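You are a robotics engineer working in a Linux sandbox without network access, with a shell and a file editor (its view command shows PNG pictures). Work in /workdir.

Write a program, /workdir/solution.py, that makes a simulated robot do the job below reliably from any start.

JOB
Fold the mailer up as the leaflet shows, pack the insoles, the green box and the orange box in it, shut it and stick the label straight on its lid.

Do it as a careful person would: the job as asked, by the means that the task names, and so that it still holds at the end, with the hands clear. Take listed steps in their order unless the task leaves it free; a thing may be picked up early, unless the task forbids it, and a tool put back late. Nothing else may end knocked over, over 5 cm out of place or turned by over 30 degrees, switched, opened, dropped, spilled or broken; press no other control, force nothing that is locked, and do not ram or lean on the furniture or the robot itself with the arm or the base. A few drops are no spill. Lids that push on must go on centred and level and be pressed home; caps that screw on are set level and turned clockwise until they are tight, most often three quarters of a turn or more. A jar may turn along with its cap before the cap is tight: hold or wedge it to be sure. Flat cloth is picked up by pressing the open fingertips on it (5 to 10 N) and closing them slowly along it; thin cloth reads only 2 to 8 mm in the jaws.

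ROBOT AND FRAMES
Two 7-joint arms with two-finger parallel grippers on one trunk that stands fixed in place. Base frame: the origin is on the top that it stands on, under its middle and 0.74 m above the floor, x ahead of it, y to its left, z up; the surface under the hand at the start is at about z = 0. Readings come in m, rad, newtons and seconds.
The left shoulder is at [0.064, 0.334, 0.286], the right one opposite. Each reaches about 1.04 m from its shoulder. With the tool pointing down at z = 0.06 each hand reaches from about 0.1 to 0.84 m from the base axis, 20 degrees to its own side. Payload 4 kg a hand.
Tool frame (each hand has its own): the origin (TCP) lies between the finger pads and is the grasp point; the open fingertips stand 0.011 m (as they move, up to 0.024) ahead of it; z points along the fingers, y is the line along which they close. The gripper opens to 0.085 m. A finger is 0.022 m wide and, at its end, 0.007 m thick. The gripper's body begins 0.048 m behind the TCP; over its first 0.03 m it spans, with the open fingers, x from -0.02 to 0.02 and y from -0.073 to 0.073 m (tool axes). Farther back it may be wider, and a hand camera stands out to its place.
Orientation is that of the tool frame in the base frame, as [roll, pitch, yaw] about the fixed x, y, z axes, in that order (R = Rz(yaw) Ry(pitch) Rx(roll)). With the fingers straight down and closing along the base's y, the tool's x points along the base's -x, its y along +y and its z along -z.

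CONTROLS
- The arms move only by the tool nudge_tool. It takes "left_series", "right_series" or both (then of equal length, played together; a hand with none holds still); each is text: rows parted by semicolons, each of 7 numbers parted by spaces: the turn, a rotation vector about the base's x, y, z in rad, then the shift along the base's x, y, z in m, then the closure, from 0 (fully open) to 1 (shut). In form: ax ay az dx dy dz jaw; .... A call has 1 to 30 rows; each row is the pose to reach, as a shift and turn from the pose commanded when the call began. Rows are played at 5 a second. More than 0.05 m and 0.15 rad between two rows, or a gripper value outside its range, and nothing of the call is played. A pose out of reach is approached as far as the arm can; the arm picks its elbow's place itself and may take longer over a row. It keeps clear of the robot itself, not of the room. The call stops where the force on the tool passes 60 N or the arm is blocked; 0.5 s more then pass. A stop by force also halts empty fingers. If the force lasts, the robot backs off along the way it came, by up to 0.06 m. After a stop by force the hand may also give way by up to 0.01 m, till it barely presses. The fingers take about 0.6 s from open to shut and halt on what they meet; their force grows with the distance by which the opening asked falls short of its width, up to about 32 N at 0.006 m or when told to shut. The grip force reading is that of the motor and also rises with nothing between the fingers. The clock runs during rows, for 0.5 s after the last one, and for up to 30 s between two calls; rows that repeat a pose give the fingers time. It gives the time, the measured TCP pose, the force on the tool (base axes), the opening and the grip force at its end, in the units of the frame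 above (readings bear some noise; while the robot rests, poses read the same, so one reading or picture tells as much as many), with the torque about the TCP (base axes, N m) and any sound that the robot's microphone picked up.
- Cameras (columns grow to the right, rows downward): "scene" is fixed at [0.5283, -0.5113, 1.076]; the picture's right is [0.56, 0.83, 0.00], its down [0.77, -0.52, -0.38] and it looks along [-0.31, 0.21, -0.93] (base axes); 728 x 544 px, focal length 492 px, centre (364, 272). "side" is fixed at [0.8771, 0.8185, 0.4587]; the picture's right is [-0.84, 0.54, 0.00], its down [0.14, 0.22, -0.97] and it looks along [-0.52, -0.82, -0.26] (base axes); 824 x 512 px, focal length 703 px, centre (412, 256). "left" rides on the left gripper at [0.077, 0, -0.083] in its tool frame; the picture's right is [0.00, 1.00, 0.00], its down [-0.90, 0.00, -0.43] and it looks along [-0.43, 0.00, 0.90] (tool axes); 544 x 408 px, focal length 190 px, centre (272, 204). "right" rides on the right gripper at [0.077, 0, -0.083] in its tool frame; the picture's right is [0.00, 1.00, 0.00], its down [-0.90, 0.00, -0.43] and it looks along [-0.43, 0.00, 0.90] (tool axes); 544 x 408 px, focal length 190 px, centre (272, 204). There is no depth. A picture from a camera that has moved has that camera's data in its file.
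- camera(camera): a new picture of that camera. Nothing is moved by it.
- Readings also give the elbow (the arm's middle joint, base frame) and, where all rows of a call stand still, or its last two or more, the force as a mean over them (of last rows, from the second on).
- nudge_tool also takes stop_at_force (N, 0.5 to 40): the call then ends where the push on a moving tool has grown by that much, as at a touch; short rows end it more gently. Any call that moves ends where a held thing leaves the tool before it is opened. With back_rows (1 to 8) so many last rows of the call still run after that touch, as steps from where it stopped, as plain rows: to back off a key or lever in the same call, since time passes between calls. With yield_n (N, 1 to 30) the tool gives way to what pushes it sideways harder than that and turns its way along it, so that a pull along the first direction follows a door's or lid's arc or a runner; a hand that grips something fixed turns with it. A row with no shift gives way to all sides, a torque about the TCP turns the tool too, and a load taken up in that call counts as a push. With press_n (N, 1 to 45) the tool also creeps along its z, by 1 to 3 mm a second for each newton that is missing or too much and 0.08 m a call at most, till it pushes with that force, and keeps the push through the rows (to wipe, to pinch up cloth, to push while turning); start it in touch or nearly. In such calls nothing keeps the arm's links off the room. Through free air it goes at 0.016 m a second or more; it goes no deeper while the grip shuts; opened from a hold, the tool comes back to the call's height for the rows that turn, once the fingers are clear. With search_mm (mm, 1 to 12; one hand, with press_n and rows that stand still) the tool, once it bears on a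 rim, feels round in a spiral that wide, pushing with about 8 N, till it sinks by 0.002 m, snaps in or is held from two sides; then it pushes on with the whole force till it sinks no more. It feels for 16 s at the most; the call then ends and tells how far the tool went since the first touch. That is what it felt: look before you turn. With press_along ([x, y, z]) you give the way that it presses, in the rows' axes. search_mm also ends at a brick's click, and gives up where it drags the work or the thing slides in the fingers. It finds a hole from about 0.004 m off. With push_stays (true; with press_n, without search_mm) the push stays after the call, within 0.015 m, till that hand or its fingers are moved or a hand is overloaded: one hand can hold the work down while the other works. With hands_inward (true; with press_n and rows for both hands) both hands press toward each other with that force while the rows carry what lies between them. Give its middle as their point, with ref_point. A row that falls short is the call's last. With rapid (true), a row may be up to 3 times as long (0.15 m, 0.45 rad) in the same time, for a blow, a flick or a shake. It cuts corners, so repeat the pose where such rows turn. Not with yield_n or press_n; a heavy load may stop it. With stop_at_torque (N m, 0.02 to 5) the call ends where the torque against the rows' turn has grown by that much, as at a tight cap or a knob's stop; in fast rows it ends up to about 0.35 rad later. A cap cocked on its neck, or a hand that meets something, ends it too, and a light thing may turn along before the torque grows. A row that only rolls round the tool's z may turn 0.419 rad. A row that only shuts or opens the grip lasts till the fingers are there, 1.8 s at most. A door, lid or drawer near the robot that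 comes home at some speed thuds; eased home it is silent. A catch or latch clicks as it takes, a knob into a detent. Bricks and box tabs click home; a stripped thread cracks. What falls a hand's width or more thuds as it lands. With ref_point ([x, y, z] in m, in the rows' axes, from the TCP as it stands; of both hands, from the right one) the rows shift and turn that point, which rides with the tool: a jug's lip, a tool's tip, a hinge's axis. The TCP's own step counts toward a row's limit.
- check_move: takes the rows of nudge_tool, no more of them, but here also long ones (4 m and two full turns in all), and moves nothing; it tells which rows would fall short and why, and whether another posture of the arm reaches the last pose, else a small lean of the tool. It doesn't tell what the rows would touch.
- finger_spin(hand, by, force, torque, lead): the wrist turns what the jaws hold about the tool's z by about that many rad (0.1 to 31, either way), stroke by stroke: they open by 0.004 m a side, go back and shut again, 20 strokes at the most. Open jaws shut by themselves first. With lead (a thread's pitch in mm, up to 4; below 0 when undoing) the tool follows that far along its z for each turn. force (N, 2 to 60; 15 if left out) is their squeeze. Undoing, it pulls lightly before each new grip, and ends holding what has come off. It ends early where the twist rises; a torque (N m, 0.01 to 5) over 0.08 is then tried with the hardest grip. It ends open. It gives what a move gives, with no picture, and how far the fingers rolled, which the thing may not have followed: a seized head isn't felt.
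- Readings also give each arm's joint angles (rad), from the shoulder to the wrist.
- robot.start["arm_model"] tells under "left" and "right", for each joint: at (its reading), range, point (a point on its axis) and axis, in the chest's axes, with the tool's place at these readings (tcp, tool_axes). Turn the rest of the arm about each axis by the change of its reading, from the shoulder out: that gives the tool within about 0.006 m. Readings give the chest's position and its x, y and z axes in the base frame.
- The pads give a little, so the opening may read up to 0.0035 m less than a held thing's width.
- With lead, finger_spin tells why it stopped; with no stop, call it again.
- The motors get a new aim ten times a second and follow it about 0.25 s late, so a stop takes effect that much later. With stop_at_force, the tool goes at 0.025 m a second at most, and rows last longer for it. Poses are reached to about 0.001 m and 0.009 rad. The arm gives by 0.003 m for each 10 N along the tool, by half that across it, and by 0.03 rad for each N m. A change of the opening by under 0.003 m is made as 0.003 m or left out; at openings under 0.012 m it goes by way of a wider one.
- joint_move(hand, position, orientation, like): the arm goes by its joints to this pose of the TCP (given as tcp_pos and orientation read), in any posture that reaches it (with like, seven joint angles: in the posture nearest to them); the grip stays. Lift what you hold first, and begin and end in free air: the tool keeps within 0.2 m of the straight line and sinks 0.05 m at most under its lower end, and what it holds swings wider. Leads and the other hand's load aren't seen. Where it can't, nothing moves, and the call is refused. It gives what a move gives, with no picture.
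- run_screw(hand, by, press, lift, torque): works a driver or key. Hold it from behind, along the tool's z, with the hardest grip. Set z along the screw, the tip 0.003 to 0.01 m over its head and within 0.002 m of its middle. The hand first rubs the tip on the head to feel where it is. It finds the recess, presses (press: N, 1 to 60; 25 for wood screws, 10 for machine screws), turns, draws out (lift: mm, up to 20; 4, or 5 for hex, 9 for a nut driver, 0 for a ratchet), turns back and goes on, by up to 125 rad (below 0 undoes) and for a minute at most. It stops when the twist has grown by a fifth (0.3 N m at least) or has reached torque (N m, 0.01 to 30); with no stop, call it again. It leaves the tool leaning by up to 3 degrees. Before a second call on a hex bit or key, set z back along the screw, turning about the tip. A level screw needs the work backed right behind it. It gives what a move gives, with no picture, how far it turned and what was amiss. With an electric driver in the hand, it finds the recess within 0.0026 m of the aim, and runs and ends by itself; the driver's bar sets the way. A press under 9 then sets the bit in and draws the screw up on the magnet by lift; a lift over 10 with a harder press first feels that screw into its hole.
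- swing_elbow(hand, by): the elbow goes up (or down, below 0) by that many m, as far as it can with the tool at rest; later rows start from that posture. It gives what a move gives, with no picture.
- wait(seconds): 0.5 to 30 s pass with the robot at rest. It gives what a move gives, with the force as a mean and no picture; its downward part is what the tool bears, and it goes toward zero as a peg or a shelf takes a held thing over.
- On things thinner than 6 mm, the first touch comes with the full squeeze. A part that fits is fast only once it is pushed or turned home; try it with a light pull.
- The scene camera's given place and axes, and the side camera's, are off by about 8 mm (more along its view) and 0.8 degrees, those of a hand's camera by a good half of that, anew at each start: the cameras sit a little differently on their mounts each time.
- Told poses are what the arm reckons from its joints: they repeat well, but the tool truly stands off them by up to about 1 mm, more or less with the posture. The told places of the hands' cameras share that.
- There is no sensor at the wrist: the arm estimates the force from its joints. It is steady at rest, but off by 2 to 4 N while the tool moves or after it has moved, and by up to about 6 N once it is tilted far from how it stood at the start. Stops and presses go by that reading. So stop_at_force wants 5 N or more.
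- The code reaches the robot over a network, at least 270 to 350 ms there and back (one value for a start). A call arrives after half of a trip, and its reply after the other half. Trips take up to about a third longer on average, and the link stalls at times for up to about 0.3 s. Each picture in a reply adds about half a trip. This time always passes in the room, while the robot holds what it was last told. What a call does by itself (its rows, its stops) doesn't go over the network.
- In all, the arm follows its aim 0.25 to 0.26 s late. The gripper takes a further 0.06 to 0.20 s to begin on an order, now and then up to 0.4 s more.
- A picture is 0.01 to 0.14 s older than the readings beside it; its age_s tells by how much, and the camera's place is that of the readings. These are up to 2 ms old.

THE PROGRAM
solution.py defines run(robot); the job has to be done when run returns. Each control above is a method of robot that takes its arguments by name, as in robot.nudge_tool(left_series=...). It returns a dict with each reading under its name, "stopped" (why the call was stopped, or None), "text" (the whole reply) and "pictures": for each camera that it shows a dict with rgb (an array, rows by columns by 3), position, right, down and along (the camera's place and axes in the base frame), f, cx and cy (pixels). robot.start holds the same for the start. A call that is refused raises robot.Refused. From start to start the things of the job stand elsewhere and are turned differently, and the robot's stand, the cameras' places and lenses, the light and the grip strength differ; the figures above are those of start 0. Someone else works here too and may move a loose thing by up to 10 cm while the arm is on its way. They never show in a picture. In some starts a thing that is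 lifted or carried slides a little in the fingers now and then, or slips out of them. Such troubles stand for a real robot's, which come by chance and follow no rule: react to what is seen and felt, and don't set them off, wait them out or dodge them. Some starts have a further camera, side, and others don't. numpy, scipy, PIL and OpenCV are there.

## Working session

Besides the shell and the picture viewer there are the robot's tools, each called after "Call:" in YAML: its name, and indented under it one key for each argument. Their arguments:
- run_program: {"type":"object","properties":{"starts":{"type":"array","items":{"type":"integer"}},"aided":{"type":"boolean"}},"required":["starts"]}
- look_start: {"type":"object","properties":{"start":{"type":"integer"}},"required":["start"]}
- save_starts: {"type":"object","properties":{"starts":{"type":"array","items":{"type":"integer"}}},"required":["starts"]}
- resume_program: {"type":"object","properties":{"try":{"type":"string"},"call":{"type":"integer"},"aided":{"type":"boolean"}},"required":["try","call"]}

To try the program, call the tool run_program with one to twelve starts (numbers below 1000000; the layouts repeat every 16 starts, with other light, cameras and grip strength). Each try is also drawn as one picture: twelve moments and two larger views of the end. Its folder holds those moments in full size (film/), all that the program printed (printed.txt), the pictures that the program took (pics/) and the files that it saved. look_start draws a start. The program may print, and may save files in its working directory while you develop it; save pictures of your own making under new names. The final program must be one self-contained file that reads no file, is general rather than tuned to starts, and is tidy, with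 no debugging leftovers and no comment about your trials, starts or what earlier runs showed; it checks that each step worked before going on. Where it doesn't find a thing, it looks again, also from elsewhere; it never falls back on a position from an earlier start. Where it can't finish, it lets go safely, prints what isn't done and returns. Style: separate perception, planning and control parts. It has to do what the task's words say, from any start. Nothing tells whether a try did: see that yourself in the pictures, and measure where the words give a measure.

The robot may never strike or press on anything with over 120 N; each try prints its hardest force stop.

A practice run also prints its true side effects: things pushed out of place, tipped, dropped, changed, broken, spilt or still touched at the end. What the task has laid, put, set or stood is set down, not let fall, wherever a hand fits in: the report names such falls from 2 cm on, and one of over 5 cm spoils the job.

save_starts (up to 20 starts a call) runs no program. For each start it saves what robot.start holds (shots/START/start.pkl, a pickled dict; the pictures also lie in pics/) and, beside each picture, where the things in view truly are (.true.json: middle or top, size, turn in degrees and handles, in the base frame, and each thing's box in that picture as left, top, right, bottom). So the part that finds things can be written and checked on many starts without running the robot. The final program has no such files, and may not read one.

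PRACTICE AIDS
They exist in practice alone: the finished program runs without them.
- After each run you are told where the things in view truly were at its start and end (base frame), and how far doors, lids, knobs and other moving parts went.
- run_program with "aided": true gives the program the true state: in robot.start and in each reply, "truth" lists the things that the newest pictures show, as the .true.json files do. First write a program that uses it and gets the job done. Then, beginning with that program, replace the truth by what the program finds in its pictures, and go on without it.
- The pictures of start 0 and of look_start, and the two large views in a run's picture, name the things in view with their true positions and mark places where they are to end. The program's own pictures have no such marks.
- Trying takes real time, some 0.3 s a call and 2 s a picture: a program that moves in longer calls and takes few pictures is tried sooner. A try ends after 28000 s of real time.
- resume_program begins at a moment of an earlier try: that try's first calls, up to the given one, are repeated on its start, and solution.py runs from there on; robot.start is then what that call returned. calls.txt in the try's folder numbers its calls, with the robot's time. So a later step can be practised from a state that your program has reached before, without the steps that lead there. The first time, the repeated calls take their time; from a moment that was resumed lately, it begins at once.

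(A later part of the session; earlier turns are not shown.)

```bash
cd /workdir && ls && wc -l src/* dev/* && cat src/a_geom.py src/b_model.py
```

```text
__pycache__
dev
old
pics
runs
shots
solution.py
src
start0
t1.py
t2.py
t3.py
t4.py
t5.py
v
   159 src/a_geom.py
    89 src/b_model.py
   168 src/k_kin.py
   388 src/m_plans.py
   104 src/p_rig.py
   292 src/s_job.py
    18 dev/b.py
     2 dev/b.sh
    23 dev/e1.py
    32 dev/e2.py
    14 dev/e3.py
    22 dev/e4.py
    27 dev/e5.py
     9 dev/ed.py
    19 dev/kin.py
    22 dev/lay.py
    28 dev/lg.py
    76 dev/lib0.py
    83 dev/lib1.py
    90 dev/lib2.py
    88 dev/mock.py
     1 dev/model.py
    14 dev/mont.py
    18 dev/pl.py
    25 dev/pl2.py
    26 dev/stub.py
    12 dev/vis.py
    14 dev/x0.py
    28 dev/x1.py
   150 dev/x2.py
   107 dev/x3.py
    22 dev/x4.py
  2170 total
"""Folds the mailer, packs the goods in it, shuts it and sticks the label on its lid.

The parts: geometry, models of the things, perception, planning, control.
Lengths are in metres and angles in radians, except in mm(), at(), leaning() and the fold angles,
which take millimetres and degrees.
"""
import itertools
import re
from collections import namedtuple
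from types import SimpleNamespace

import cv2
import numpy as np
from scipy import ndimage, optimize
from scipy.spatial.transform import Rotation

# ======================================================================================================
# Geometry
# ======================================================================================================

HANDS = ("left", "right")
HAND_AT = {1: "left", -1: "right"}
X, Y, Z = np.eye(3)
rad, deg = np.radians, np.degrees


class Trouble(Exception):
    """A step did not work."""


def vec(*values):
    return np.array(values, float)


def mm(*values):
    return vec(*values) / 1000


def norm(v):
    return np.linalg.norm(v, axis=-1)


def unit(v):
    return v / np.maximum(norm(v), 1e-12)[..., None]


def wrap(angle, period=2 * np.pi):
    return (angle + period / 2) % period - period / 2


def swung(start, toward, degrees):
    """A direction turned from one unit vector toward another that is square to it."""
    return start * np.cos(rad(degrees)) + toward * np.sin(rad(degrees))


def turn(axis, angle):
    """The matrix of a turn about a unit axis."""
    x, y, z = axis
    k = np.array([[0, -z, y], [z, 0, -x], [-y, x, 0]])
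    return np.eye(3) + np.sin(angle) * k + (1 - np.cos(angle)) * k @ k


def turn_by(vector):
    return turn(unit(vector), norm(vector))


def turn_between(start, end):
    return Rotation.from_matrix(end @ start.T).as_rotvec()


class Place:
    """Where a thing lies on the bench: its middle and its turn about the vertical."""

    def __init__(self, x, y, yaw):
        self.origin = vec(x, y, 0)
        self.yaw = wrap(yaw)
        self.axes = turn(Z, yaw)

    def to_base(self, points):
        return points @ self.axes.T + self.origin

    def to_own(self, points):
        return (points - self.origin) @ self.axes

    def moved(self, x, y, yaw):
        """The place after a shift along its own axes and a turn."""
        return Place(*self.to_base(vec(x, y, 0))[:2], self.yaw + yaw)

    def distance(self, other):
        """About how far the points of a hand-sized thing lie apart at the two places."""
        return norm(self.origin - other.origin) + 0.1 * abs(wrap(self.yaw - other.yaw))

    def carry(self, poses):
        """Poses that are given in the thing's own frame, in the base frame; numbers among them stay."""
        return [Pose(self.to_base(p.tip), self.axes @ p.axes, p.gap) if isinstance(p, Pose) else p for p in poses]

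    def own_pose(self, pose):
        return Pose(self.to_own(pose.tip), self.axes.T @ pose.axes, pose.gap)


def finger_reach(gap):
    """How far the fingertips stand ahead of the TCP: they swing on links."""
    return np.sqrt(0.0575 ** 2 - (max(gap, 0) / 2 - 0.0057) ** 2) - 0.0332


class Pose:
    """A hand: the point between its fingertips, its tool axes (columns) and its opening."""

    def __init__(self, tip, axes, gap=0.0):
        self.tip, self.axes, self.gap = tip, axes, gap

    @classmethod
    def from_tcp(cls, tcp, axes, gap):
        return cls(tcp + axes[:, 2] * finger_reach(gap), axes, gap)

    @property
    def tcp(self):
        return self.tip - self.axes[:, 2] * finger_reach(self.gap)

    def shifted(self, by):
        return Pose(self.tip + by, self.axes, self.gap)

    def backed(self, distance):
        return self.shifted(-distance * self.axes[:, 2])

    def at_height(self, z):
        return self.shifted((z - self.tip[2]) * Z)

    def opened(self, gap):
        """Another opening, with the fingertips kept at their depth."""
        return Pose(self.tip, self.axes, gap)

    def squeezing(self):
        """Told to shut on something as wide as the opening, so that the hand stays where it is."""
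        return Pose.from_tcp(self.tcp, self.axes, 0)

    def turned(self, rotation, pivot):
        return Pose(pivot + rotation @ (self.tip - pivot), rotation @ self.axes, self.gap)

    def toward(self, end, share):
        swing = turn_by(share * turn_between(self.axes, end.axes))
        return Pose(self.tip + share * (end.tip - self.tip), swing @ self.axes,
                    self.gap + share * (end.gap - self.gap))


def at(x, y, z, axes, gap=0):
    return Pose(mm(x, y, z), axes, gap / 1000)


def pointing(fingers, camera):
    """Tool axes with the fingers along a direction and the camera on the given side."""
    z = unit(fingers)
    x = unit(camera - z * (camera @ z))
    return np.column_stack([x, np.cross(z, x), z])


def leaning(toward_x, toward_y, camera=-Y):
    """Tool axes with the fingers down and the wrist leaning by so many degrees toward x and y."""
    return pointing(-vec(np.tan(rad(toward_x)), np.tan(rad(toward_y)), 1), camera)


# ======================================================================================================
# Models of the things
# ======================================================================================================

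FULL_GAP = 0.085
PAD = mm(11, 7.5)  # half the width of a fingertip, and its thickness
CARD = 0.003
RIM = 0.0635  # the height of the folded mailer

# The mailer's own frame: the origin lies under the middle of its floor, y points to the lid, x to side 1.
# A panel hangs on its parent by a crease; hinge is that crease's point nearest to the origin.
# cuts runs along the panel's cut edges. All in mm on the flat blank.
Panel = namedtuple("Panel", "parent hinge cuts")


def both_sides(*half):
    return [(-x, y) for x, y in half[::-1]] + list(half)


def both_ends(*half):
    return [(x, -y) for x, y in half] + list(half[::-1])


def mailer_panels():
    panels = {
        "floor": Panel(None, (0, 0), both_sides((93, -49), (93, 49))),
        "front": Panel("floor", (0, -49), both_sides((90, -109), (90, -49))),
        "back": Panel("floor", (0, 49), both_sides((90, 110), (90, 49))),
        "lid": Panel("back", (0, 110), both_sides((81, 205), (81, 110))),
        "tuck": Panel("lid", (0, 205), both_sides((57, 259), (71, 253), (77, 239), (77, 205))),
    }
    ear = [(90, 52), (130, 52), (134, 56), (134, 91), (109, 106), (90, 107)]
    for side in (1, -1):
        for name, parent, hinge, cuts in (
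                ("front ear", "front", 90, [(x, -y) for x, y in ear]),
                ("back ear", "back", 90, ear),
                ("wing", "lid", 82, [(82, 112), (100, 119), (118, 131), (133, 151), (133, 180), (82, 197)]),
                ("outer", "floor", 93, both_ends((93, 50), (154, 50))),
                ("top", ("outer", side), 154, both_ends((154, 45.5), (161, 45.5))),
                ("inner", ("top", side), 161, both_ends((161, 45.5), (219, 43)))):
            panels[name, side] = Panel(parent, (side * hinge, 0), [(side * x, y) for x, y in cuts])
    return panels


PANELS = mailer_panels()


def folded(folds):
    """For each panel its turn and shift from the flat blank, with the creases bent by the given degrees."""
    frames = {None: (np.eye(3), np.zeros(3))}
    for name, panel in PANELS.items():
        axes, shift = frames[panel.parent]
        pivot = mm(*panel.hinge, 0) + CARD / 2 * Z
        bent = axes @ turn(unit(np.cross(pivot, Z)), rad(folds.get(name, 0)))
        frames[name] = bent, shift + (axes - bent) @ pivot
    return frames


def panel_corners(folds):
    """For each panel its corners, halfway through the card, in the mailer's frame."""
    frames = folded(folds)
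    return {name: np.array([mm(x, y, 0) + CARD / 2 * Z for x, y in panel.cuts]) @ frames[name][0].T + frames[name][1]
            for name, panel in PANELS.items()}


# grip: where along its length the thing is taken; free: the opening that lets it go.
Goods = namedtuple("Goods", "name length width grip free")
GOODS = (Goods("insoles", 0.139, 0.050, -0.018, 0.051),
         Goods("green box", 0.075, 0.054, 0.0, 0.059),
         Goods("orange box", 0.070, 0.046, 0.0, 0.052))
GOODS_HEIGHT = 0.016
BOARD = 0.009

# The label's own frame: x along its length, y toward its feeder.
LABEL = mm(100, 66)
FEEDER_HEIGHT = 0.0755


def hand_balls(pose):
    """Balls (x, y, z, radius) that together cover a hand and its wrist."""
    half = 1000 * pose.gap / 2
    balls = [(0, side * y, -back, radius) for side in (1, -1)
             for y, back, radius in ((half + 2, 10, 12), (half + 8, 30, 15), (half + 12, 52, 23), (45, 88, 26))]
    balls += [(0, 0, -back, 46) for back in (110, 150, 200, 250, 300, 335)]
    balls += [(-30, 0, -130, 28), (75, 0, -128, 30), (55, 0, -185, 45)]
    balls = np.array(balls) / 1000
    return np.column_stack([balls[:, :3] @ pose.axes.T + pose.tip, balls[:, 3]])
```

```bash
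cd /workdir && cat src/m_plans.py
```

```text
# ======================================================================================================
# Planning: the strokes, in the mailer's own frame
# ======================================================================================================
# A plan holds named ways, the shapes that the card goes through, and the points that bear on the bench.
# A crease keeps about 0.6 of its farthest bend, so each one is bent well past where it is to stay.

AROUND_TRUNK = 0.8  # how far an elbow swings forward to let its hand work behind the mailer
WALLS_UP = {"front": 85, "back": 85, "tuck": 22}
TRAY = {**WALLS_UP, **{(name, side): 90 for name in ("front ear", "back ear", "outer", "top", "inner")
                       for side in (1, -1)}}


def leading_corner(axes, direction):
    """From the middle of the shut fingertips to their edge that leads in a direction."""
    pull = direction @ axes[:, :2]
    return axes[:, :2] @ (np.where(abs(pull) > 0.02, np.sign(pull), 0) * PAD)


def pushing(hinge, out, radius, angle, axes):
    """Shut fingertips behind a panel that rises from the bench, touching it at a radius from its crease."""
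    ahead, along = swung(out, Z, angle + 90), np.cross(out, Z)
    corner = leading_corner(axes, ahead)
    return Pose(hinge + radius * swung(out, Z, angle) - ahead * CARD / 2 - corner + along * (along @ corner), axes)


def sweeping(hinge, out, inward, radius, angle, axes):
    """Shut fingers beside a flap that swings from out toward inward, at a radius from its crease."""
    ahead = swung(out, inward, angle + 90)
    standoff = CARD / 2 + leading_corner(axes, ahead) @ ahead
    return Pose(hinge + radius * swung(out, inward, angle) - ahead * standoff, axes)


def plan_lift(side, hinge, out, length, axes, press):
    """Raises a flat panel by its edge: a fingertip pushes the edge toward the crease and carries it up by
    friction, while the other hand presses the blank on the bench."""
    worker, holder = HAND_AT[side], HAND_AT[-side]
    foot = hinge + out * (leading_corner(axes, out) @ out) + Z * (leading_corner(axes, Z) @ Z - 0.001)

    def edge(beyond, angle=0):
        return Pose(foot + (length + beyond) * swung(out, Z, angle), axes)

    above = edge(0.008).shifted(0.03 * Z)
    arc = [edge(-0.0075, angle) for angle in range(0, 61, 5)]
    return SimpleNamespace(
        worker_comes=Way(worker, [above.at_height(0.12), above]),
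        holder_comes=Way(holder, [press.at_height(0.12), press.at_height(0.03)]),
        hold=Way(holder, [press]),
        lift=Way(worker, [above, edge(0.006).shifted(0.008 * Z), 0.03, edge(0.004), arc[0], 0.45 * length, *arc]),
        leave=Way(worker, [0.12, edge(0.023, 60)]),
        radial=swung(out, Z, 60), bearing=[press.tip])


def plans_front():
    """The ways to fold the front wall, the better ones first."""
    return [plan_front(side, x, lean, holder_lean)
            for lean, holder_lean, x, side in itertools.product((0, 10), (0, 8, 16), (22, 45), (-1, 1))]


def plan_front(side, x, lean, holder_lean):
    """Folds the front wall up."""
    plan = plan_lift(side, mm(-side * x, -49, 0), -Y, 0.060, leaning(0, -lean),
                     at(-side * (x - 2), 28, 3, leaning(-side * (35 + 0.6 * holder_lean), -holder_lean)))
    worker, x = HAND_AT[side], side * (47 - x)
    low, high = leaning(0, -20), leaning(side * 5, -35)

    def wall(angle, radius):
        return pushing(mm(x, -49, 1.5), -Y, radius / 1000, angle, high)

    plan.bend = Way(worker, [0.2, at(x, -135, 45, low), at(x, -130, 8, low), 0.08, at(x, -110, 10, low),
                             at(x, -95, 22, low), wall(60, 45), wall(90, 45), wall(115, 50), wall(128, 54),
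                             wall(135, 54), 0.05, wall(135, 54).shifted(mm(0, 2, -19))])
    plan.relax = Way(worker, [wall(120, 50), wall(90, 50), wall(70, 50), 0.2, at(x + side * 35, -130, 100, high)])
    return plan


def aside(side):
    """Where a hand waits, clear of the mailer and with it in view."""
    return Way(HAND_AT[side], [at(side * 210, -80, 150, leaning(side * 20, -15), 85)])


def plan_drag(side, lean):
    """Pinches the standing front wall from above, to slide the mailer about."""
    grip = at(side * 40, -55, 38, leaning(side * lean, -7, -side * X), 40)
    return SimpleNamespace(
        comes=Way(HAND_AT[side], [grip.at_height(0.11)]),
        grip=Way(HAND_AT[side], [grip.at_height(0.09), 0.15, grip, grip.opened(0.02), *[grip.opened(0)] * 2]),
        release=Way(HAND_AT[side], [grip, grip, grip, 0.2, grip.at_height(0.11)]))


def plan_tuck_lift():
    """Raises the tuck flap a little, so that a finger gets under the lid."""
    plan = plan_lift(1, mm(0, 205, 0), Y, 0.054, leaning(0, 0), at(0, 140, 3, leaning(0, -35)))
    plan.ready = Way("left", [at(30, 120, 120, leaning(0, 0))])
    plan.shapes, plan.swivel = [{"front": 85}], AROUND_TRUNK
    return plan


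def plan_back():
    """Folds the back wall up, by a finger that starts under the tuck flap and ends on the wall itself."""
    axes, press = leaning(0, 0), at(-182, -10, 3, leaning(-22, -15))

    def flap(angle):
        radius = np.interp(angle, [1.5, 5.5, 16, 30, 45, 60, 140], [204, 202.5, 200, 197.5, 195, 194, 197])
        return Pose(mm(-30, 60, 0) + radius / 1000 * swung(Y, Z, angle), axes)

    def wall(angle, radius):
        return pushing(mm(-30, 49, 1.5), Y, radius / 1000, angle, axes)

    return SimpleNamespace(
        worker_comes=Way("left", [at(-30, 262, 60, axes)]),
        holder_comes=Way("right", [at(-60, 0, 40, leaning(-10, -20)), press.at_height(0.03)]),
        hold=Way("right", [press]),
        bend=Way("left", [at(-30, 272, 45, axes), at(-30, 272, 6, axes), 0.05, flap(1.5), flap(5.5), 0.1,
                          *map(flap, (16, 30, 45, 60, 75, 90, 105, 120, 132, 143)),
                          0.15, wall(132, 160), wall(132, 54), wall(135, 54),
                          0.05, wall(135, 54).shifted(mm(0, -2, -26))]),
        relax=Way("left", [wall(132, 54), 0.2, wall(130, 160), *map(flap, (125, 110, 95, 85)), at(0, 100, 240, axes),
                           at(100, -100, 250, axes)]),
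        shapes=[{"front": 85, "back": angle} for angle in (0, 30, 60)], bearing=[press.tip], swivel=AROUND_TRUNK)


def plan_side_lift(side):
    """Raises the end of a side's inner wall a little, so that a finger gets under that side."""
    press = at(side * 118, -5, 3, leaning(-side * 35, -12))
    plan = plan_lift(side, mm(side * 161, 0, 0), side * X, 0.061, leaning(0, -10 if side < 0 else 0), press)
    plan.holder_comes = Way(HAND_AT[-side], [press.at_height(0.09).shifted(mm(-side * 100, -30, 0)),
                                             press.at_height(0.03)])
    plan.shapes = [open_side(side)]
    return plan


def open_side(side):
    """The card's shape before a side is folded; side 1 comes first."""
    return {name: angle for name, angle in TRAY.items() if name in WALLS_UP or (side < 0 and name[1] > 0)}


def plan_clamp(side):
    """Holds the mailer, and its front wall upright, by a deep pinch, while the other hand works at a side."""
    hand, grip = HAND_AT[-side], at(-side * 45, -49, 4, leaning(-side * 25, 0, -X))
    wide, loose = grip.shifted(-0.008 * Y).opened(0.056), grip.at_height(0.008).opened(0.03)
    return SimpleNamespace(
        comes=Way(hand, [wide.at_height(0.1)]),
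        grip=Way(hand, [wide.at_height(0.09), wide.at_height(0.045), 0.05, *[grip.at_height(0.03).opened(0.013)] * 3,
                        0.04, grip.opened(0.013), grip, grip]),
        release=Way(hand, [loose, loose, loose, 0.2, loose.at_height(0.1)]),
        bearing=[grip.tip + 0.004 * Y])


def plan_ear(side, end):
    """Swings the ear of the back wall (end 1) or of the front wall (end -1) inward."""
    hand = HAND_AT[side]
    lean, low, farthest = (-24, 14, 166) if end > 0 else (0, 20, 168)
    way = [at(side * 130, end * y, 30, leaning(side * 47, lean)) for y in (90, 26)]
    for angle in (50, 75, 100, 120, farthest - 12, farthest):
        hinge = mm(side * 90, end * 49, np.interp(angle, [25, 90], [30, low]))
        axes = leaning(side * np.interp(angle, [25, 75], [45, 31]), lean)
        way.append(sweeping(hinge, side * X, -end * Y, 0.031, angle, axes))
    return SimpleNamespace(
        comes=Way(hand, [at(side * 162, y, 80 if end > 0 else 55, leaning(side * 32, lean)) for y in (0, end * 90)]),
        bend=Way(hand, way),
        relax=Way(hand, [0.15, *way[-2:-5:-1], at(side * 125, end * 15, 28, way[3].axes),
                         at(side * 155, 0, 55, way[2].axes)]))


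def plan_roll(side):
    """Raises a side's outer wall and rolls its inner wall over the ears, till the tab clicks into the floor."""
    hand, behind = HAND_AT[side], leaning(side * 20, -18)

    def inner_finger(x, z, lean, gap=0):
        axes = leaning(side * lean, -10)
        outward = axes[:, 1] * np.sign(side * axes[0, 1])
        return Pose(mm(side * x, -3, z) + outward * gap / 2000, axes, gap / 1000)

    def under(*stations):
        return [inner_finger(*vec(96, -1) + radius * swung(X, Y, angle)[:2], 35) for angle, radius in stations]

    def straddle(gap, *stations):
        return [inner_finger(*station, gap) for station in stations]

    return SimpleNamespace(
        looks=Way(hand, [at(side * 150, -10, 95, leaning(side * 25, -10), 85)]),
        goes_behind=Way(hand, [at(side * 165, 10, 122, behind), at(side * 160, 100, 122, behind),
                               at(side * 120, 100, 122, behind)]),
        right_back=Way(hand, [at(side * 120, 85, 122, behind), 0.04, *[at(side * 120, 56, 122, behind)] * 2,
                              at(side * 120, 70, 122, behind), 0.15, at(side * 165, 75, 122, behind),
                              at(side * 170, 10, 115, behind)]),
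        comes=Way(hand, straddle(0, (243, 60, 35), (238, 8, 35))),
        raise_wall=Way(hand, [0.09, *under((3, 116), (11, 111), (26, 109), (45, 108), (62, 108), (78, 108)),
                              0.15, *under((60, 108), (40, 106), (30, 98), *[(32, 79)] * 3),
                              0.08, *under((50, 78), (70, 78), (85, 78), (96, 78))]),
        curl=Way(hand, [0.03, inner_finger(100, 80, 35), *straddle(
            22, *[(100, 80, 35)] * 5, (88, 75.5, 35), (81.5, 74, 33), (75.7, 68.8, 25), (73, 60.7, 12),
            (73, 51, 3), (73, 45, -2), (75, 40, -14))]),
        pinch=Way(hand, [0.03, *straddle(0, *[(87, 39, -14)] * 3)]),
        rock_out=Way(hand, [0.03, *straddle(0, (87, 39, -11), (87, 39.5, -8), (87.5, 40, -5), (88, 40, -2),
                                            (89, 40.5, 1), (89, 41, 4))]),
        rock_in=Way(hand, [0.03, *straddle(0, (89.5, 41, 0), (90, 40, -4), (91, 39, -8), (92, 38, -12),
                                           (92.5, 37, -16))]),
        release=Way(hand, [*[inner_finger(92.5, 37, -16).opened(0.04)] * 3,
                           at(side * 89.5, -3, 122, leaning(0, -10), 40)]),
        shapes=[open_side(side)], bearing=[mm(side * 90, -10, 0)])


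def up_lid(angle):
    """The direction from the lid's crease along a lid that is bent forward by an angle from upright."""
    return swung(Z, -Y, angle)


def on_lid(x, radius, angle, inside=0):
    """A point of the lid, or so many mm off its inner face."""
    return mm(x, 49, 62.5) + (radius * up_lid(angle) + inside * up_lid(angle + 90)) / 1000


def plan_open_lid():
    """Bends the lid back, out of the way of the hand that packs."""
    axes = leaning(-20, -40)
    way = [Pose(on_lid(-65, 80, angle, 9), axes) for angle in (0, -20, -40, -62)]
    return SimpleNamespace(
        comes=Way("right", [Pose(on_lid(-65, 80, 0, 30), axes)]),
        bend=Way("right", way),
        relax=Way("right", [*way[-2::-1], Pose(on_lid(-90, 100, 0, 40), axes)]))


def plan_packing():
    """The room that packing takes over the mailer."""
    return SimpleNamespace(
        lower=Way("right", [at(x, 0, z, leaning(0, 0, X), 60) for x in (-20, 20) for z in (35, 100)]),
        shapes=[{**TRAY, "lid": -25}])


def plan_transfer(arm, goods, source, mailer):
    """The poses, in the base frame, in which one of the goods is taken and then stands on the mailer's floor.
    The hand leans along the thing as little as its reach allows."""
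    options = []
    for camera, lean, flip in itertools.product((X, -X), range(-40, 41, 5), (0, np.pi)):
        axes = leaning(lean, 0, camera)
        grip = Pose(vec(goods.grip, 0, 0.005 + 0.4 * abs(axes[2, 0]) * PAD[0]), axes, goods.width)
        take, put = source.carry([grip.shifted(BOARD * Z)])[0], mailer.moved(0, 0, flip).carry([grip])[0]
        nearest = min(norm(arm.reach(pose)) for pose in (take, take.shifted(0.05 * Z), put.shifted(0.03 * Z)))
        rolls = vec(arm.roll(take), arm.roll(put))
        strain = max(0, WRIST_RANGE[0] + 0.005 - nearest) * 1000 + max(0, abs(rolls).max() - 2.7) * 100
        options.append((strain + abs(lean) / 10 + 0.3 * (abs(rolls[0]) + np.ptp(rolls)), take, put))
    return min(options, key=lambda option: option[0])[1:]


def plan_wall_grip(side):
    """Holds the tray by a side wall."""
    hand, grip = HAND_AT[side], at(side * 89.5, -14, 40, leaning(0, -35), 36)
    return SimpleNamespace(
        comes=Way(hand, [grip.shifted(mm(0, -30, 60))]),
        grip=Way(hand, [grip.shifted(0.035 * Z), grip, grip.opened(0.02), *[grip.opened(0)] * 2]),
        release=Way(hand, [grip, grip, grip, grip.shifted(mm(0, -10, 45))]))


def plan_tuck(lid=-22, tuck=21):
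    """Creases the tuck flap: pinches its end and rolls the wrist."""
    def flap(lid, tuck, gap=0, x=-55):
        along = up_lid(lid + tuck)
        return Pose(on_lid(x, 95, lid) + 0.041 * along, pointing(X, -along), gap / 1000)

    return SimpleNamespace(
        comes=Way("right", [flap(lid, tuck, 85, -160)]),
        grip=Way("right", [0.15, flap(lid, tuck, 70, -145), flap(lid, tuck, 70), *[flap(lid, tuck)] * 2]),
        bend=Way("right", [flap(-20, 30), flap(-12, 50), flap(-5, 70), *[flap(0, a) for a in (90, 110, 125, 138)]]),
        relax=Way("right", [flap(0, 120), flap(0, 100), flap(0, 82)]),
        release=Way("right", [*[flap(0, 82, 30)] * 3, 0.2, flap(0, 82, 30, -165)]),
        shapes=[{**TRAY, "lid": -25}])


def plan_wing(side, lid=-8):
    """Swings one of the lid's wings inward."""
    hand, axes = HAND_AT[side], pointing(vec(-side, 0.45, -0.25), -Y)

    def beside(x, inside):
        return Pose(on_lid(side * x, 52, lid, inside), axes)

    def wing(angle, give=0):
        return sweeping(on_lid(side * 82, 52, lid + give), side * X, up_lid(lid + give + 90), 0.040, angle, axes)

    return SimpleNamespace(
        comes=Way(hand, [beside(175, 30)]),
        bend=Way(hand, [0.2, beside(160, -35), 0.1, beside(120, -35), wing(0), wing(30, 5), wing(60, 5), wing(90),
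                        wing(120), wing(145, -4), wing(160, -6), wing(172, -4)]),
        relax=Way(hand, [0.15, wing(150), wing(120), wing(90), beside(160, 60)]),
        shapes=[TRAY])


def plan_shut():
    """Shuts the lid with one finger on it, while the other bends the tuck flap in behind the front wall."""
    press = at(-99, -10, 61, leaning(-21, -12, -X))

    def straddle(lid, tuck, on_flap, radius=None, loose=0):
        back = on_lid(25, radius or 95 - on_flap, lid, -1.5)
        front = on_lid(25, 95, lid) + (on_flap * up_lid(lid + tuck) - 1.5 * up_lid(lid + tuck + 90)) / 1000
        across = unit(back - front)
        front = front - across * loose / 1000
        return Pose((back + front) / 2, pointing(np.cross(across, X), -X), norm(back - front))

    def top(lid):
        return Pose(on_lid(25, 72, lid, -1.5) - 0.025 * Y, leaning(0, 0, -X), 0.05)

    first = straddle(35, 75, 42, 65)
    return SimpleNamespace(
        holder_comes=Way("right", [press.shifted(mm(-40, -30, 50)), press.shifted(0.025 * Z)]),
        hold=Way("right", [press]),
        worker_comes=Way("left", [at(150, -50, 200, leaning(30, -25), 85)]),
        ready=Way("left", [at(60, 40, 215, first.axes, 85)]),
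        catch=Way("left", [0.2, *[at(25, 50, z, first.axes, 85) for z in (200, 175)], 0.1,
                           at(25, 30, 140, first.axes, 85), at(25, 10, 132, first.axes, 85),
                           straddle(35, 75, 42, 65, loose=20)]),
        guide=Way("left", [0.04, first, straddle(38, 90, 40, 65), straddle(42, 103, 36, 65), straddle(45, 112, 32, 65),
                           *[straddle(lid, 113, 30) for lid in (52, 58, 63)], straddle(70, 110, 28),
                           *[straddle(70, 110, 28, loose=25)] * 3]),
        press_home=Way("left", [0.04, *map(top, (76, 84, 90, 92))]),
        leave=Way("left", [top(90).shifted(0.07 * Z).opened(FULL_GAP)]),
        shapes=[TRAY], bearing=[mm(-90, -10, 0)])


def label_grip(side):
    """How the fingers hold the free label, in its frame."""
    fingers = swung(Y, -side * X, 25)
    return at(side * 39, -23, 0, pointing(fingers, -side * X))


def plan_peel(side):
    """Takes the label by a free corner and peels it off lengthwise; in the label's frame."""
    level = label_grip(side)
    grip = level.turned(turn(level.axes[:, 0], side * rad(22)), level.tip).at_height(FEEDER_HEIGHT + 0.0035)

    def peeled(angle, up_to):
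        return grip.turned(turn(Y, -side * rad(angle)), vec(side * up_to / 1000, 0, FEEDER_HEIGHT))

    ajar = grip.opened(0.03)
    way = [peeled(*station) for station in ((15, 20), (30, 17), (40, 10), (45, 0), (45, -17), (45, -35), (45, -60))]
    return SimpleNamespace(
        side=side,
        ready=Way("left", [at(side * 30, -20, 160, leaning(0, -30, -side * X), 85)]),
        comes=Way("left", [ajar.backed(0.05).shifted(0.03 * Z)]),
        grip=Way("left", [ajar.backed(0.025), 0.05, ajar, grip.opened(0.015), grip, grip]),
        peel=Way("left", [0.025, *way, 0.1, way[-1].shifted(0.03 * Z)]))


def plan_stick(side):
    """Lays the label on the lid, far edge first; the other hand pins it down and then dabs it all over."""
    axes = leaning(-15, -8)

    grip = label_grip(side)
    sloping = turn(Y, side * rad(6)) @ turn(X, -rad(28)) @ grip.axes

    def held(slope, lift=0):
        far_edge = vec(grip.tip[0], LABEL[1] / 2, 0)
        return Pose(far_edge + mm(0, 0, 63 + lift) - norm(far_edge - grip.tip) * swung(Y, -Z, slope), sloping)

    def dab(x, y):
        return [0.1, at(x, y, 78, axes), 0.03, *[at(x, y, 63.5, axes)] * 2]

    laid = held(11.5)
    loose = laid.shifted(0.005 * sloping[:, 1] * np.sign(sloping[2, 1])).opened(0.01)
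    return SimpleNamespace(
        comes=Way("left", [held(28, 60).shifted(mm(60, -30, 0)), held(28, 25)]),
        other_looks=Way("right", [at(-70, 35, 130, axes, 85)]),
        lay=Way("left", [held(28, 15), 0.02, held(28), held(18), laid]),
        pin=Way("right", [at(-30, 22, 110, axes), *dab(-15, 20)]),
        release=Way("left", [*[loose] * 5, 0.02, loose.shifted(mm(side * 10, -25, 0)), 0.1, loose.shifted(mm(60, -70, 40))]),
        dab=Way("right", [at(-15, 20, 78, axes)] + [pose for y in (22, 0, -22) for x in (-30, 5, 40)
                                                    for pose in (*dab(x, y), 0.1, at(x, y, 78, axes))]),
        inspect=Way("right", [at(-15, 45, 135, axes, 85)]))


def choose_places(room):
    """Where the mailer is to lie for each stage. The handy places are where the arms' joints are most at ease."""
    def folding(side):
        return [plan_clamp(side), plan_ear(side, 1), plan_ear(side, -1), plan_roll(side)]

    stages = {
        "back": ((0.28, -0.16, 90), [plan_tuck_lift(), plan_back()]),
        ("lift", 1): ((0.28, -0.16, 90), [plan_side_lift(1), plan_clamp(1)]),
        ("roll", 1): ((0.28, -0.16, 90), folding(1)),
        ("lift", -1): ((0.255, -0.12, 103), [plan_clamp(1), plan_side_lift(-1), plan_clamp(-1)]),
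        ("roll", -1): ((0.255, -0.12, 103), [*folding(-1), plan_open_lid()]),
        "pack": ((0.255, -0.16, 92), [plan_clamp(-1), plan_packing(), plan_wall_grip(1)]),
        ("wing", -1): ((0.255, -0.15, 112), [plan_wall_grip(1), plan_tuck(), plan_wing(-1)]),
        ("wing", 1): ((0.255, -0.18, 88), [plan_wall_grip(1), plan_wall_grip(-1), plan_wing(1)]),
        "shut": ((0.25, -0.15, 108), [plan_wall_grip(-1), plan_shut(), plan_stick(1)]),
    }
    return {name: room.best_place(plans, Place(x, y, rad(yaw))) for name, ((x, y, yaw), plans) in stages.items()}
```

```bash
cd /workdir && cat src/p_rig.py src/s_job.py
```

```text
# ======================================================================================================
# Control: the arms
# ======================================================================================================

MAX_ROWS = 30


class Rig:
    """Moves the two hands from pose to pose and keeps the newest readings."""

    def __init__(self, robot):
        self.robot = robot
        self.reading = robot.start
        chest = vec(*robot.start["chest position"])
        self.arms = {hand: Arm(robot.start["arm_model"][hand], chest) for hand in HANDS}
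        self.aim = {hand: self.pose(hand) for hand in HANDS}
        self.clicks = 0

    def read(self, hand, name):
        return np.array(self.reading[f"{hand}_{name}"], float)

    def pose(self, hand):
        axes = Rotation.from_euler("xyz", self.read(hand, "orientation")).as_matrix()
        return Pose.from_tcp(self.read(hand, "tcp_pos"), axes, min(float(self.read(hand, "width")), FULL_GAP))

    def settle(self, hand):
        """Takes the measured pose for the commanded one: right after a stop, and for a hand in free air."""
        now = self.pose(hand)
        self.aim[hand] = Pose.from_tcp(now.tcp, now.axes, self.aim[hand].gap)

    def picture(self, camera):
        return self.robot.camera(camera=camera)["pictures"][camera]

    def wait(self, seconds):
        self.reading = self.robot.wait(seconds=seconds)

    def row(self, hand, pose):
        aim = self.aim[hand]
        closure = np.clip(1 - pose.gap / FULL_GAP, 0, 1)
        return " ".join(f"{v:.5f}" for v in (*turn_between(aim.axes, pose.axes), *(pose.tcp - aim.tcp), closure))

    def play(self, rows, **options):
        """Plays lists of poses, one pose a row, and returns why the robot stopped, or None.
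        Card that brushes off the fingers stops both hands as if it had been held; they then go on."""
        while any(rows.values()):
            count = min(MAX_ROWS, max(map(len, rows.values())))
            part = {hand: (poses + poses[-1:] * count)[:count] for hand, poses in rows.items() if poses}
            series = {f"{hand}_series": "; ".join(self.row(hand, pose) for pose in poses)
                      for hand, poses in part.items()}
            self.reading = self.robot.nudge_tool(**series, **options)
            self.aim.update({hand: poses[-1] for hand, poses in part.items()})
            self.clicks += "click" in self.reading["text"]
            stopped = self.reading["stopped"]
            if stopped:
                meant = dict(self.aim)
                for hand in HANDS:
                    self.settle(hand)
                brushed = re.search(r"row (\d+).*left the tool", stopped)
                if not brushed:
                    return stopped
                rows = {hand: rows_along(self.aim[hand], rows.get(hand, [])[int(brushed[1]) - 1:] or [meant[hand]],
                                         TOP_SPEED) for hand in HANDS}
            elif "short by" in self.reading["text"]:
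                for hand in part:
                    self.settle(hand)
                return "a pose is out of reach"
            else:
                rows = {hand: poses[count:] for hand, poses in rows.items()}
        return None

    def move(self, hand, poses, speed=0.1):
        """Moves a hand straight from pose to pose."""
        stopped = self.play({hand: rows_along(self.aim[hand], poses, speed)})
        if stopped:
            raise Trouble(stopped)

    def travel(self, **goals):
        """Moves one hand or both through free air."""
        stopped = self.play({hand: [row for start, end in zip([self.aim[hand], *poses], poses)
                                    for row in self.arms[hand].free_way(start, end)]
                             for hand, poses in goals.items()})
        for hand in goals:
            self.settle(hand)
        if stopped:
            raise Trouble(stopped)

    def twisted(self, hand):
        plain = self.arms[hand].posture(self.aim[hand], 0)
        return np.abs(self.read(hand, "joint angles") - plain).max() > 0.6

    def repose(self, hand, pose, swivel=0):
        """Goes to a pose by the joints, which also puts the arm into its plain posture."""
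        self.reading = self.robot.joint_move(
            hand=hand, position=pose.tcp.tolist(), like=self.arms[hand].posture(pose, swivel).tolist(),
            orientation=Rotation.from_matrix(pose.axes).as_euler("xyz").tolist())
        self.settle(hand)
        if self.reading["stopped"]:
            raise Trouble(self.reading["stopped"])

    def raise_elbow(self, hand):
        self.reading = self.robot.swing_elbow(hand=hand, by=0.3)
        self.settle(hand)


# ======================================================================================================
# Control: the job
# ======================================================================================================

TRIES = 3
SURVEY = {"left": at(340, -20, 290, leaning(10, 0, X), 85), "right": at(350, -480, 290, leaning(10, 0, X), 85)}


class Job:
    def __init__(self, robot):
        self.rig = Rig(robot)
        self.room = Room(self.rig.arms)
        self.eyes = Eyes(self.rig)
        self.mailer = None
        self.folds = {}
        self.places = {}
        self.found = {}

    # ---- moves in the mailer's frame

    def travel(self, *ways, place=None):
        self.rig.travel(**{way.hand: (place or self.mailer).carry(way.poses) for way in ways})

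    def stroke(self, *ways, place=None):
        for way in ways:
            self.rig.move(way.hand, (place or self.mailer).carry(way.poses))

    def repose(self, way, swivel=0, place=None):
        self.rig.repose(way.hand, (place or self.mailer).carry(way.poses)[0], swivel)

    def rise(self, height, *hands):
        goals = {hand: [self.rig.aim[hand].at_height(height)] for hand in hands if self.rig.aim[hand].tip[2] < height}
        self.rig.travel(**goals)

    def step_aside(self, side):
        way = aside(side)
        self.travel(way)
        if self.rig.twisted(way.hand):
            self.repose(way)

    def locate(self, *hands):
        self.mailer = self.eyes.track_mailer(hands or HANDS, self.mailer, self.folds)

    def hold(self, way, force, slant=-0.5):
        """Presses with a fingertip; the arm's own give makes the force."""
        pose = self.mailer.carry(way.poses)[0]
        touch = pose.shifted((abs(pose.axes[2, 0]) * PAD[0] + 0.001) * Z)
        press, sink = slant * pose.axes[:, 2] * [1, 1, 0] - Z, force / 3300
        self.rig.move(way.hand, [0.2, touch.shifted(0.012 * Z), 0.04, touch, touch.shifted(sink * press)])
        felt = self.rig.read(way.hand, "force")[2]
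        if felt < force - 4:
            self.rig.move(way.hand, [touch.shifted(sink * min(force / max(felt, 1), 2) * press)], 0.04)
        if self.rig.read(way.hand, "force")[2] < force / 2:
            raise Trouble("the finger found nothing to press on")

    def unhold(self, way):
        aim = self.rig.aim[way.hand]
        self.rig.move(way.hand, [aim.shifted(0.025 * Z + 0.011 * aim.axes[:, 2] * [1, 1, 0])], 0.06)
        self.rig.settle(way.hand)

    def crease(self, plan, seconds):
        """Bends a panel and keeps it so while the crease sets."""
        self.stroke(plan.bend)
        self.rig.wait(seconds)
        self.stroke(plan.relax)

    def pinch(self, way, thickness):
        self.stroke(way)
        if abs(self.rig.read(way.hand, "width") - thickness) > 0.6 * thickness:
            raise Trouble("the fingers missed the card")

    def carry(self, hand, stage, lift=0):
        """Slides the mailer, which a hand holds, to its place for a stage."""
        grip, goal = self.mailer.own_pose(self.rig.aim[hand]), self.places[stage]
        if goal.distance(self.mailer) > 0.008:
            raised = grip.shifted(lift * Z)
            self.rig.move(hand, self.mailer.carry([raised]) + goal.carry([raised, grip]))
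            self.mailer = goal

    # ---- the steps

    def survey(self):
        for hand, pose in SURVEY.items():
            self.rig.repose(hand, pose)
        self.mailer, self.found, self.room.bench_front = self.eyes.survey()
        self.room.things["feeder"] = feeder_block(self.found["label"])
        for goods in GOODS:
            self.room.things[goods.name] = board_block(goods, self.found[goods.name])
        self.places = choose_places(self.room)

    def lift_edge(self, plan):
        for _ in range(TRIES):
            self.travel(plan.worker_comes, plan.holder_comes)
            self.locate()
            self.hold(plan.hold, 32)
            self.locate(plan.lift.hand)
            self.stroke(plan.lift)
            pushed = self.rig.read(plan.lift.hand, "force")
            self.stroke(plan.leave)
            if (pushed - self.rig.read(plan.lift.hand, "force")) @ self.mailer.axes @ plan.radial > 3.5:
                return
            self.unhold(plan.hold)
        raise Trouble("the card's edge did not come up")

    def fold_front(self):
        plan = self.room.best_plan(plans_front(), self.mailer)
        self.lift_edge(plan)
        self.crease(plan, 6)
        self.unhold(plan.hold)
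        self.folds["front"] = 80

    def bring(self, stage):
        """Slides the mailer by its front wall to its place for a stage, unless it lies there."""
        if self.places[stage].distance(self.mailer) > 0.011:
            plan = self.room.best_plan([plan_drag(1, 0)], self.mailer)
            self.rise(0.1, *HANDS)
            self.travel(aside(-1), place=self.places[stage])
            self.travel(plan.comes)
            self.locate()
            self.pinch(plan.grip, CARD)
            self.carry(plan.grip.hand, stage)
            self.stroke(plan.release)
            self.locate()

    def fold_back(self):
        self.bring("back")
        lift, plan = plan_tuck_lift(), plan_back()
        self.repose(lift.ready, lift.swivel)
        self.lift_edge(lift)
        self.folds["tuck"] = 22
        self.unhold(lift.hold)
        self.travel(plan.holder_comes, plan.worker_comes)
        self.locate()
        self.hold(plan.hold, 34)
        self.crease(plan, 6)
        self.unhold(plan.hold)
        self.folds["back"] = 80
        self.rise(0.09, "right")
        self.step_aside(1)
        self.locate()

    def fold_side(self, side):
        self.bring(("lift", side))
        lift, clamp, roll = plan_side_lift(side), plan_clamp(side), plan_roll(side)
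        worker, holder = HAND_AT[side], HAND_AT[-side]
        self.lift_edge(lift)
        self.folds["inner", side] = 22
        self.unhold(lift.hold)
        self.rise(0.1, *HANDS)
        for either in (1, -1):
            if self.rig.read(HAND_AT[either], "joint angles")[5] < 0:
                self.step_aside(either)
        self.travel(clamp.comes, roll.looks)
        for hand in HANDS:
            self.rig.raise_elbow(hand)
        self.locate()
        self.pinch(clamp.grip, CARD)
        self.folds["front"] = 90
        self.carry(holder, ("roll", side), 0.004)
        self.travel(roll.looks)
        self.locate(worker)
        for end in (1, -1):
            ear = plan_ear(side, end)
            self.travel(ear.comes)
            self.crease(ear, 7 if end > 0 else 3)
            self.folds["back ear" if end > 0 else "front ear", side] = 90
        if side > 0:
            self.travel(roll.goes_behind)
            self.stroke(roll.right_back)
        self.travel(roll.looks)
        self.locate(worker)
        self.travel(roll.comes)
        clicks = self.rig.clicks
        self.stroke(roll.raise_wall, roll.curl, roll.pinch, roll.rock_out, roll.rock_in, roll.release)
        if self.rig.clicks == clicks:
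            raise Trouble("the tab did not click home")
        self.folds.update({(name, side): 90 for name in ("outer", "top", "inner")})
        self.travel(roll.looks)
        self.locate(worker)
        if side < 0:
            lid = plan_open_lid()
            self.travel(lid.comes)
            self.crease(lid, 1)
            self.folds["lid"] = -23
        self.step_aside(side)
        self.carry(holder, ("lift", -1) if side > 0 else "pack", 0.004)
        self.stroke(clamp.release)
        self.step_aside(-side)
        self.locate()

    def pack(self, goods):
        rig, hand = self.rig, "right"
        arm = rig.arms[hand]
        take, _ = plan_transfer(arm, goods, self.found[goods.name], self.mailer)
        beside = Pose(self.mailer.to_base(mm(-200, -30, 120)), rig.aim[hand].axes, FULL_GAP)
        rig.travel(**{hand: [beside, take.at_height(0.09).opened(FULL_GAP)]})
        self.found[goods.name] = self.eyes.track_goods(hand, goods, self.found[goods.name])
        take, put = plan_transfer(arm, goods, self.found[goods.name], self.mailer)
        put, ajar = self.mailer.own_pose(put), take.opened(goods.width + 0.014)
        rig.travel(**{hand: [ajar.shifted(0.025 * Z)]})
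        self.eyes.track_goods(hand, goods, self.found[goods.name])
        rig.move(hand, [ajar, take.opened(goods.width + 0.003), take.squeezing()], 0.06)
        width = float(rig.read(hand, "width"))
        if width < 0.015:
            raise Trouble("the fingers missed it")
        take, put = take.opened(width).squeezing(), put.opened(width).squeezing()
        rig.move(hand, [take.at_height(0.1)], 0.12)
        self.travel(Way(hand, [put.at_height(0.1).shifted(mm(-200, -15, 0)), put.at_height(0.1)]))
        self.locate(hand)
        self.stroke(Way(hand, [put.at_height(0.09), put.at_height(0.065)]))
        low = self.mailer.carry([put.shifted((0.029 if goods is GOODS[0] else 0.035) * Z)])
        rig.play({hand: rows_along(rig.aim[hand], low, 0.025)}, stop_at_force=6)
        rig.settle(hand)
        loose = Pose.from_tcp(rig.aim[hand].tcp, low[0].axes, goods.free)
        clear = loose.shifted(0.02 * Z).opened(goods.free + 0.008)
        rig.move(hand, [loose, loose, loose, 0.04, clear, 0.2, clear.at_height(0.11)])
        self.locate(hand)

    def fold_flaps(self):
        for side in (-1, 1):
            wall, wing = plan_wall_grip(-side), plan_wing(side)
            self.step_aside(side)
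            self.travel(wall.comes)
            self.locate(wall.grip.hand)
            self.pinch(wall.grip, 0.010)
            self.carry(wall.grip.hand, ("wing", side))
            if side < 0:
                tuck = plan_tuck()
                self.travel(tuck.comes)
                self.rig.raise_elbow("right")
                self.locate()
                self.pinch(tuck.grip, CARD)
                self.crease(tuck, 4)
                self.stroke(tuck.release)
                self.folds.update(lid=-8, tuck=80)
            self.travel(wing.comes)
            self.locate()
            self.crease(wing, 3)
            self.folds["wing", side] = 92
            self.step_aside(side)
            self.locate()
            self.carry(wall.grip.hand, ("wing", 1) if side < 0 else "shut")
            self.stroke(wall.release)

    def shut(self):
        plan = plan_shut()
        self.travel(plan.holder_comes, plan.worker_comes)
        self.repose(plan.ready, 0.3)
        self.locate()
        self.hold(plan.hold, 25, slant=0.5)
        self.locate()
        self.stroke(plan.catch, plan.guide, plan.press_home, plan.leave)
        self.folds.update(lid=90, tuck=90)
        self.rig.move("right", [self.rig.aim["right"].shifted(0.03 * Z)])
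        self.travel(Way("right", [at(-150, 0, 130, leaning(-20, -10, -X), 85)]))
        self.locate()

    def stick_label(self):
        self.room.things["mailer"] = mailer_block(self.mailer)
        label = self.found["label"]
        peel = self.room.best_plan([plan_peel(1)], label, but=["feeder"])
        self.rig.travel(left=[self.rig.aim["left"].at_height(0.2).shifted(0.1 * Y)])
        self.repose(peel.ready, place=label)
        label = self.eyes.track_label("left", label)
        self.travel(peel.comes, place=label)
        label = self.eyes.track_label("left", label)
        self.stroke(peel.grip, peel.peel, place=label)
        self.eyes.track_label("left", label)
        plan = plan_stick(peel.side)
        self.travel(plan.other_looks)
        self.locate("right")
        self.travel(plan.comes)
        for hand in HANDS:
            self.eyes.track_label(hand, label)
        self.stroke(plan.lay)
        for hand in HANDS:
            self.eyes.track_label(hand, label)
        self.stroke(plan.pin, plan.release, plan.dab)
        self.travel(plan.inspect)
        self.locate()

    def steps(self):
        return [("look at the bench", self.survey),
                ("fold the front wall up", self.fold_front),
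                ("fold the back wall up", self.fold_back),
                *[(f"fold the {HAND_AT[side]} side in", lambda side=side: self.fold_side(side)) for side in (1, -1)],
                *[(f"pack the {goods.name}", lambda goods=goods: self.pack(goods)) for goods in GOODS],
                ("fold the lid's flaps in", self.fold_flaps),
                ("shut the lid", self.shut),
                ("stick the label on", self.stick_label)]
```

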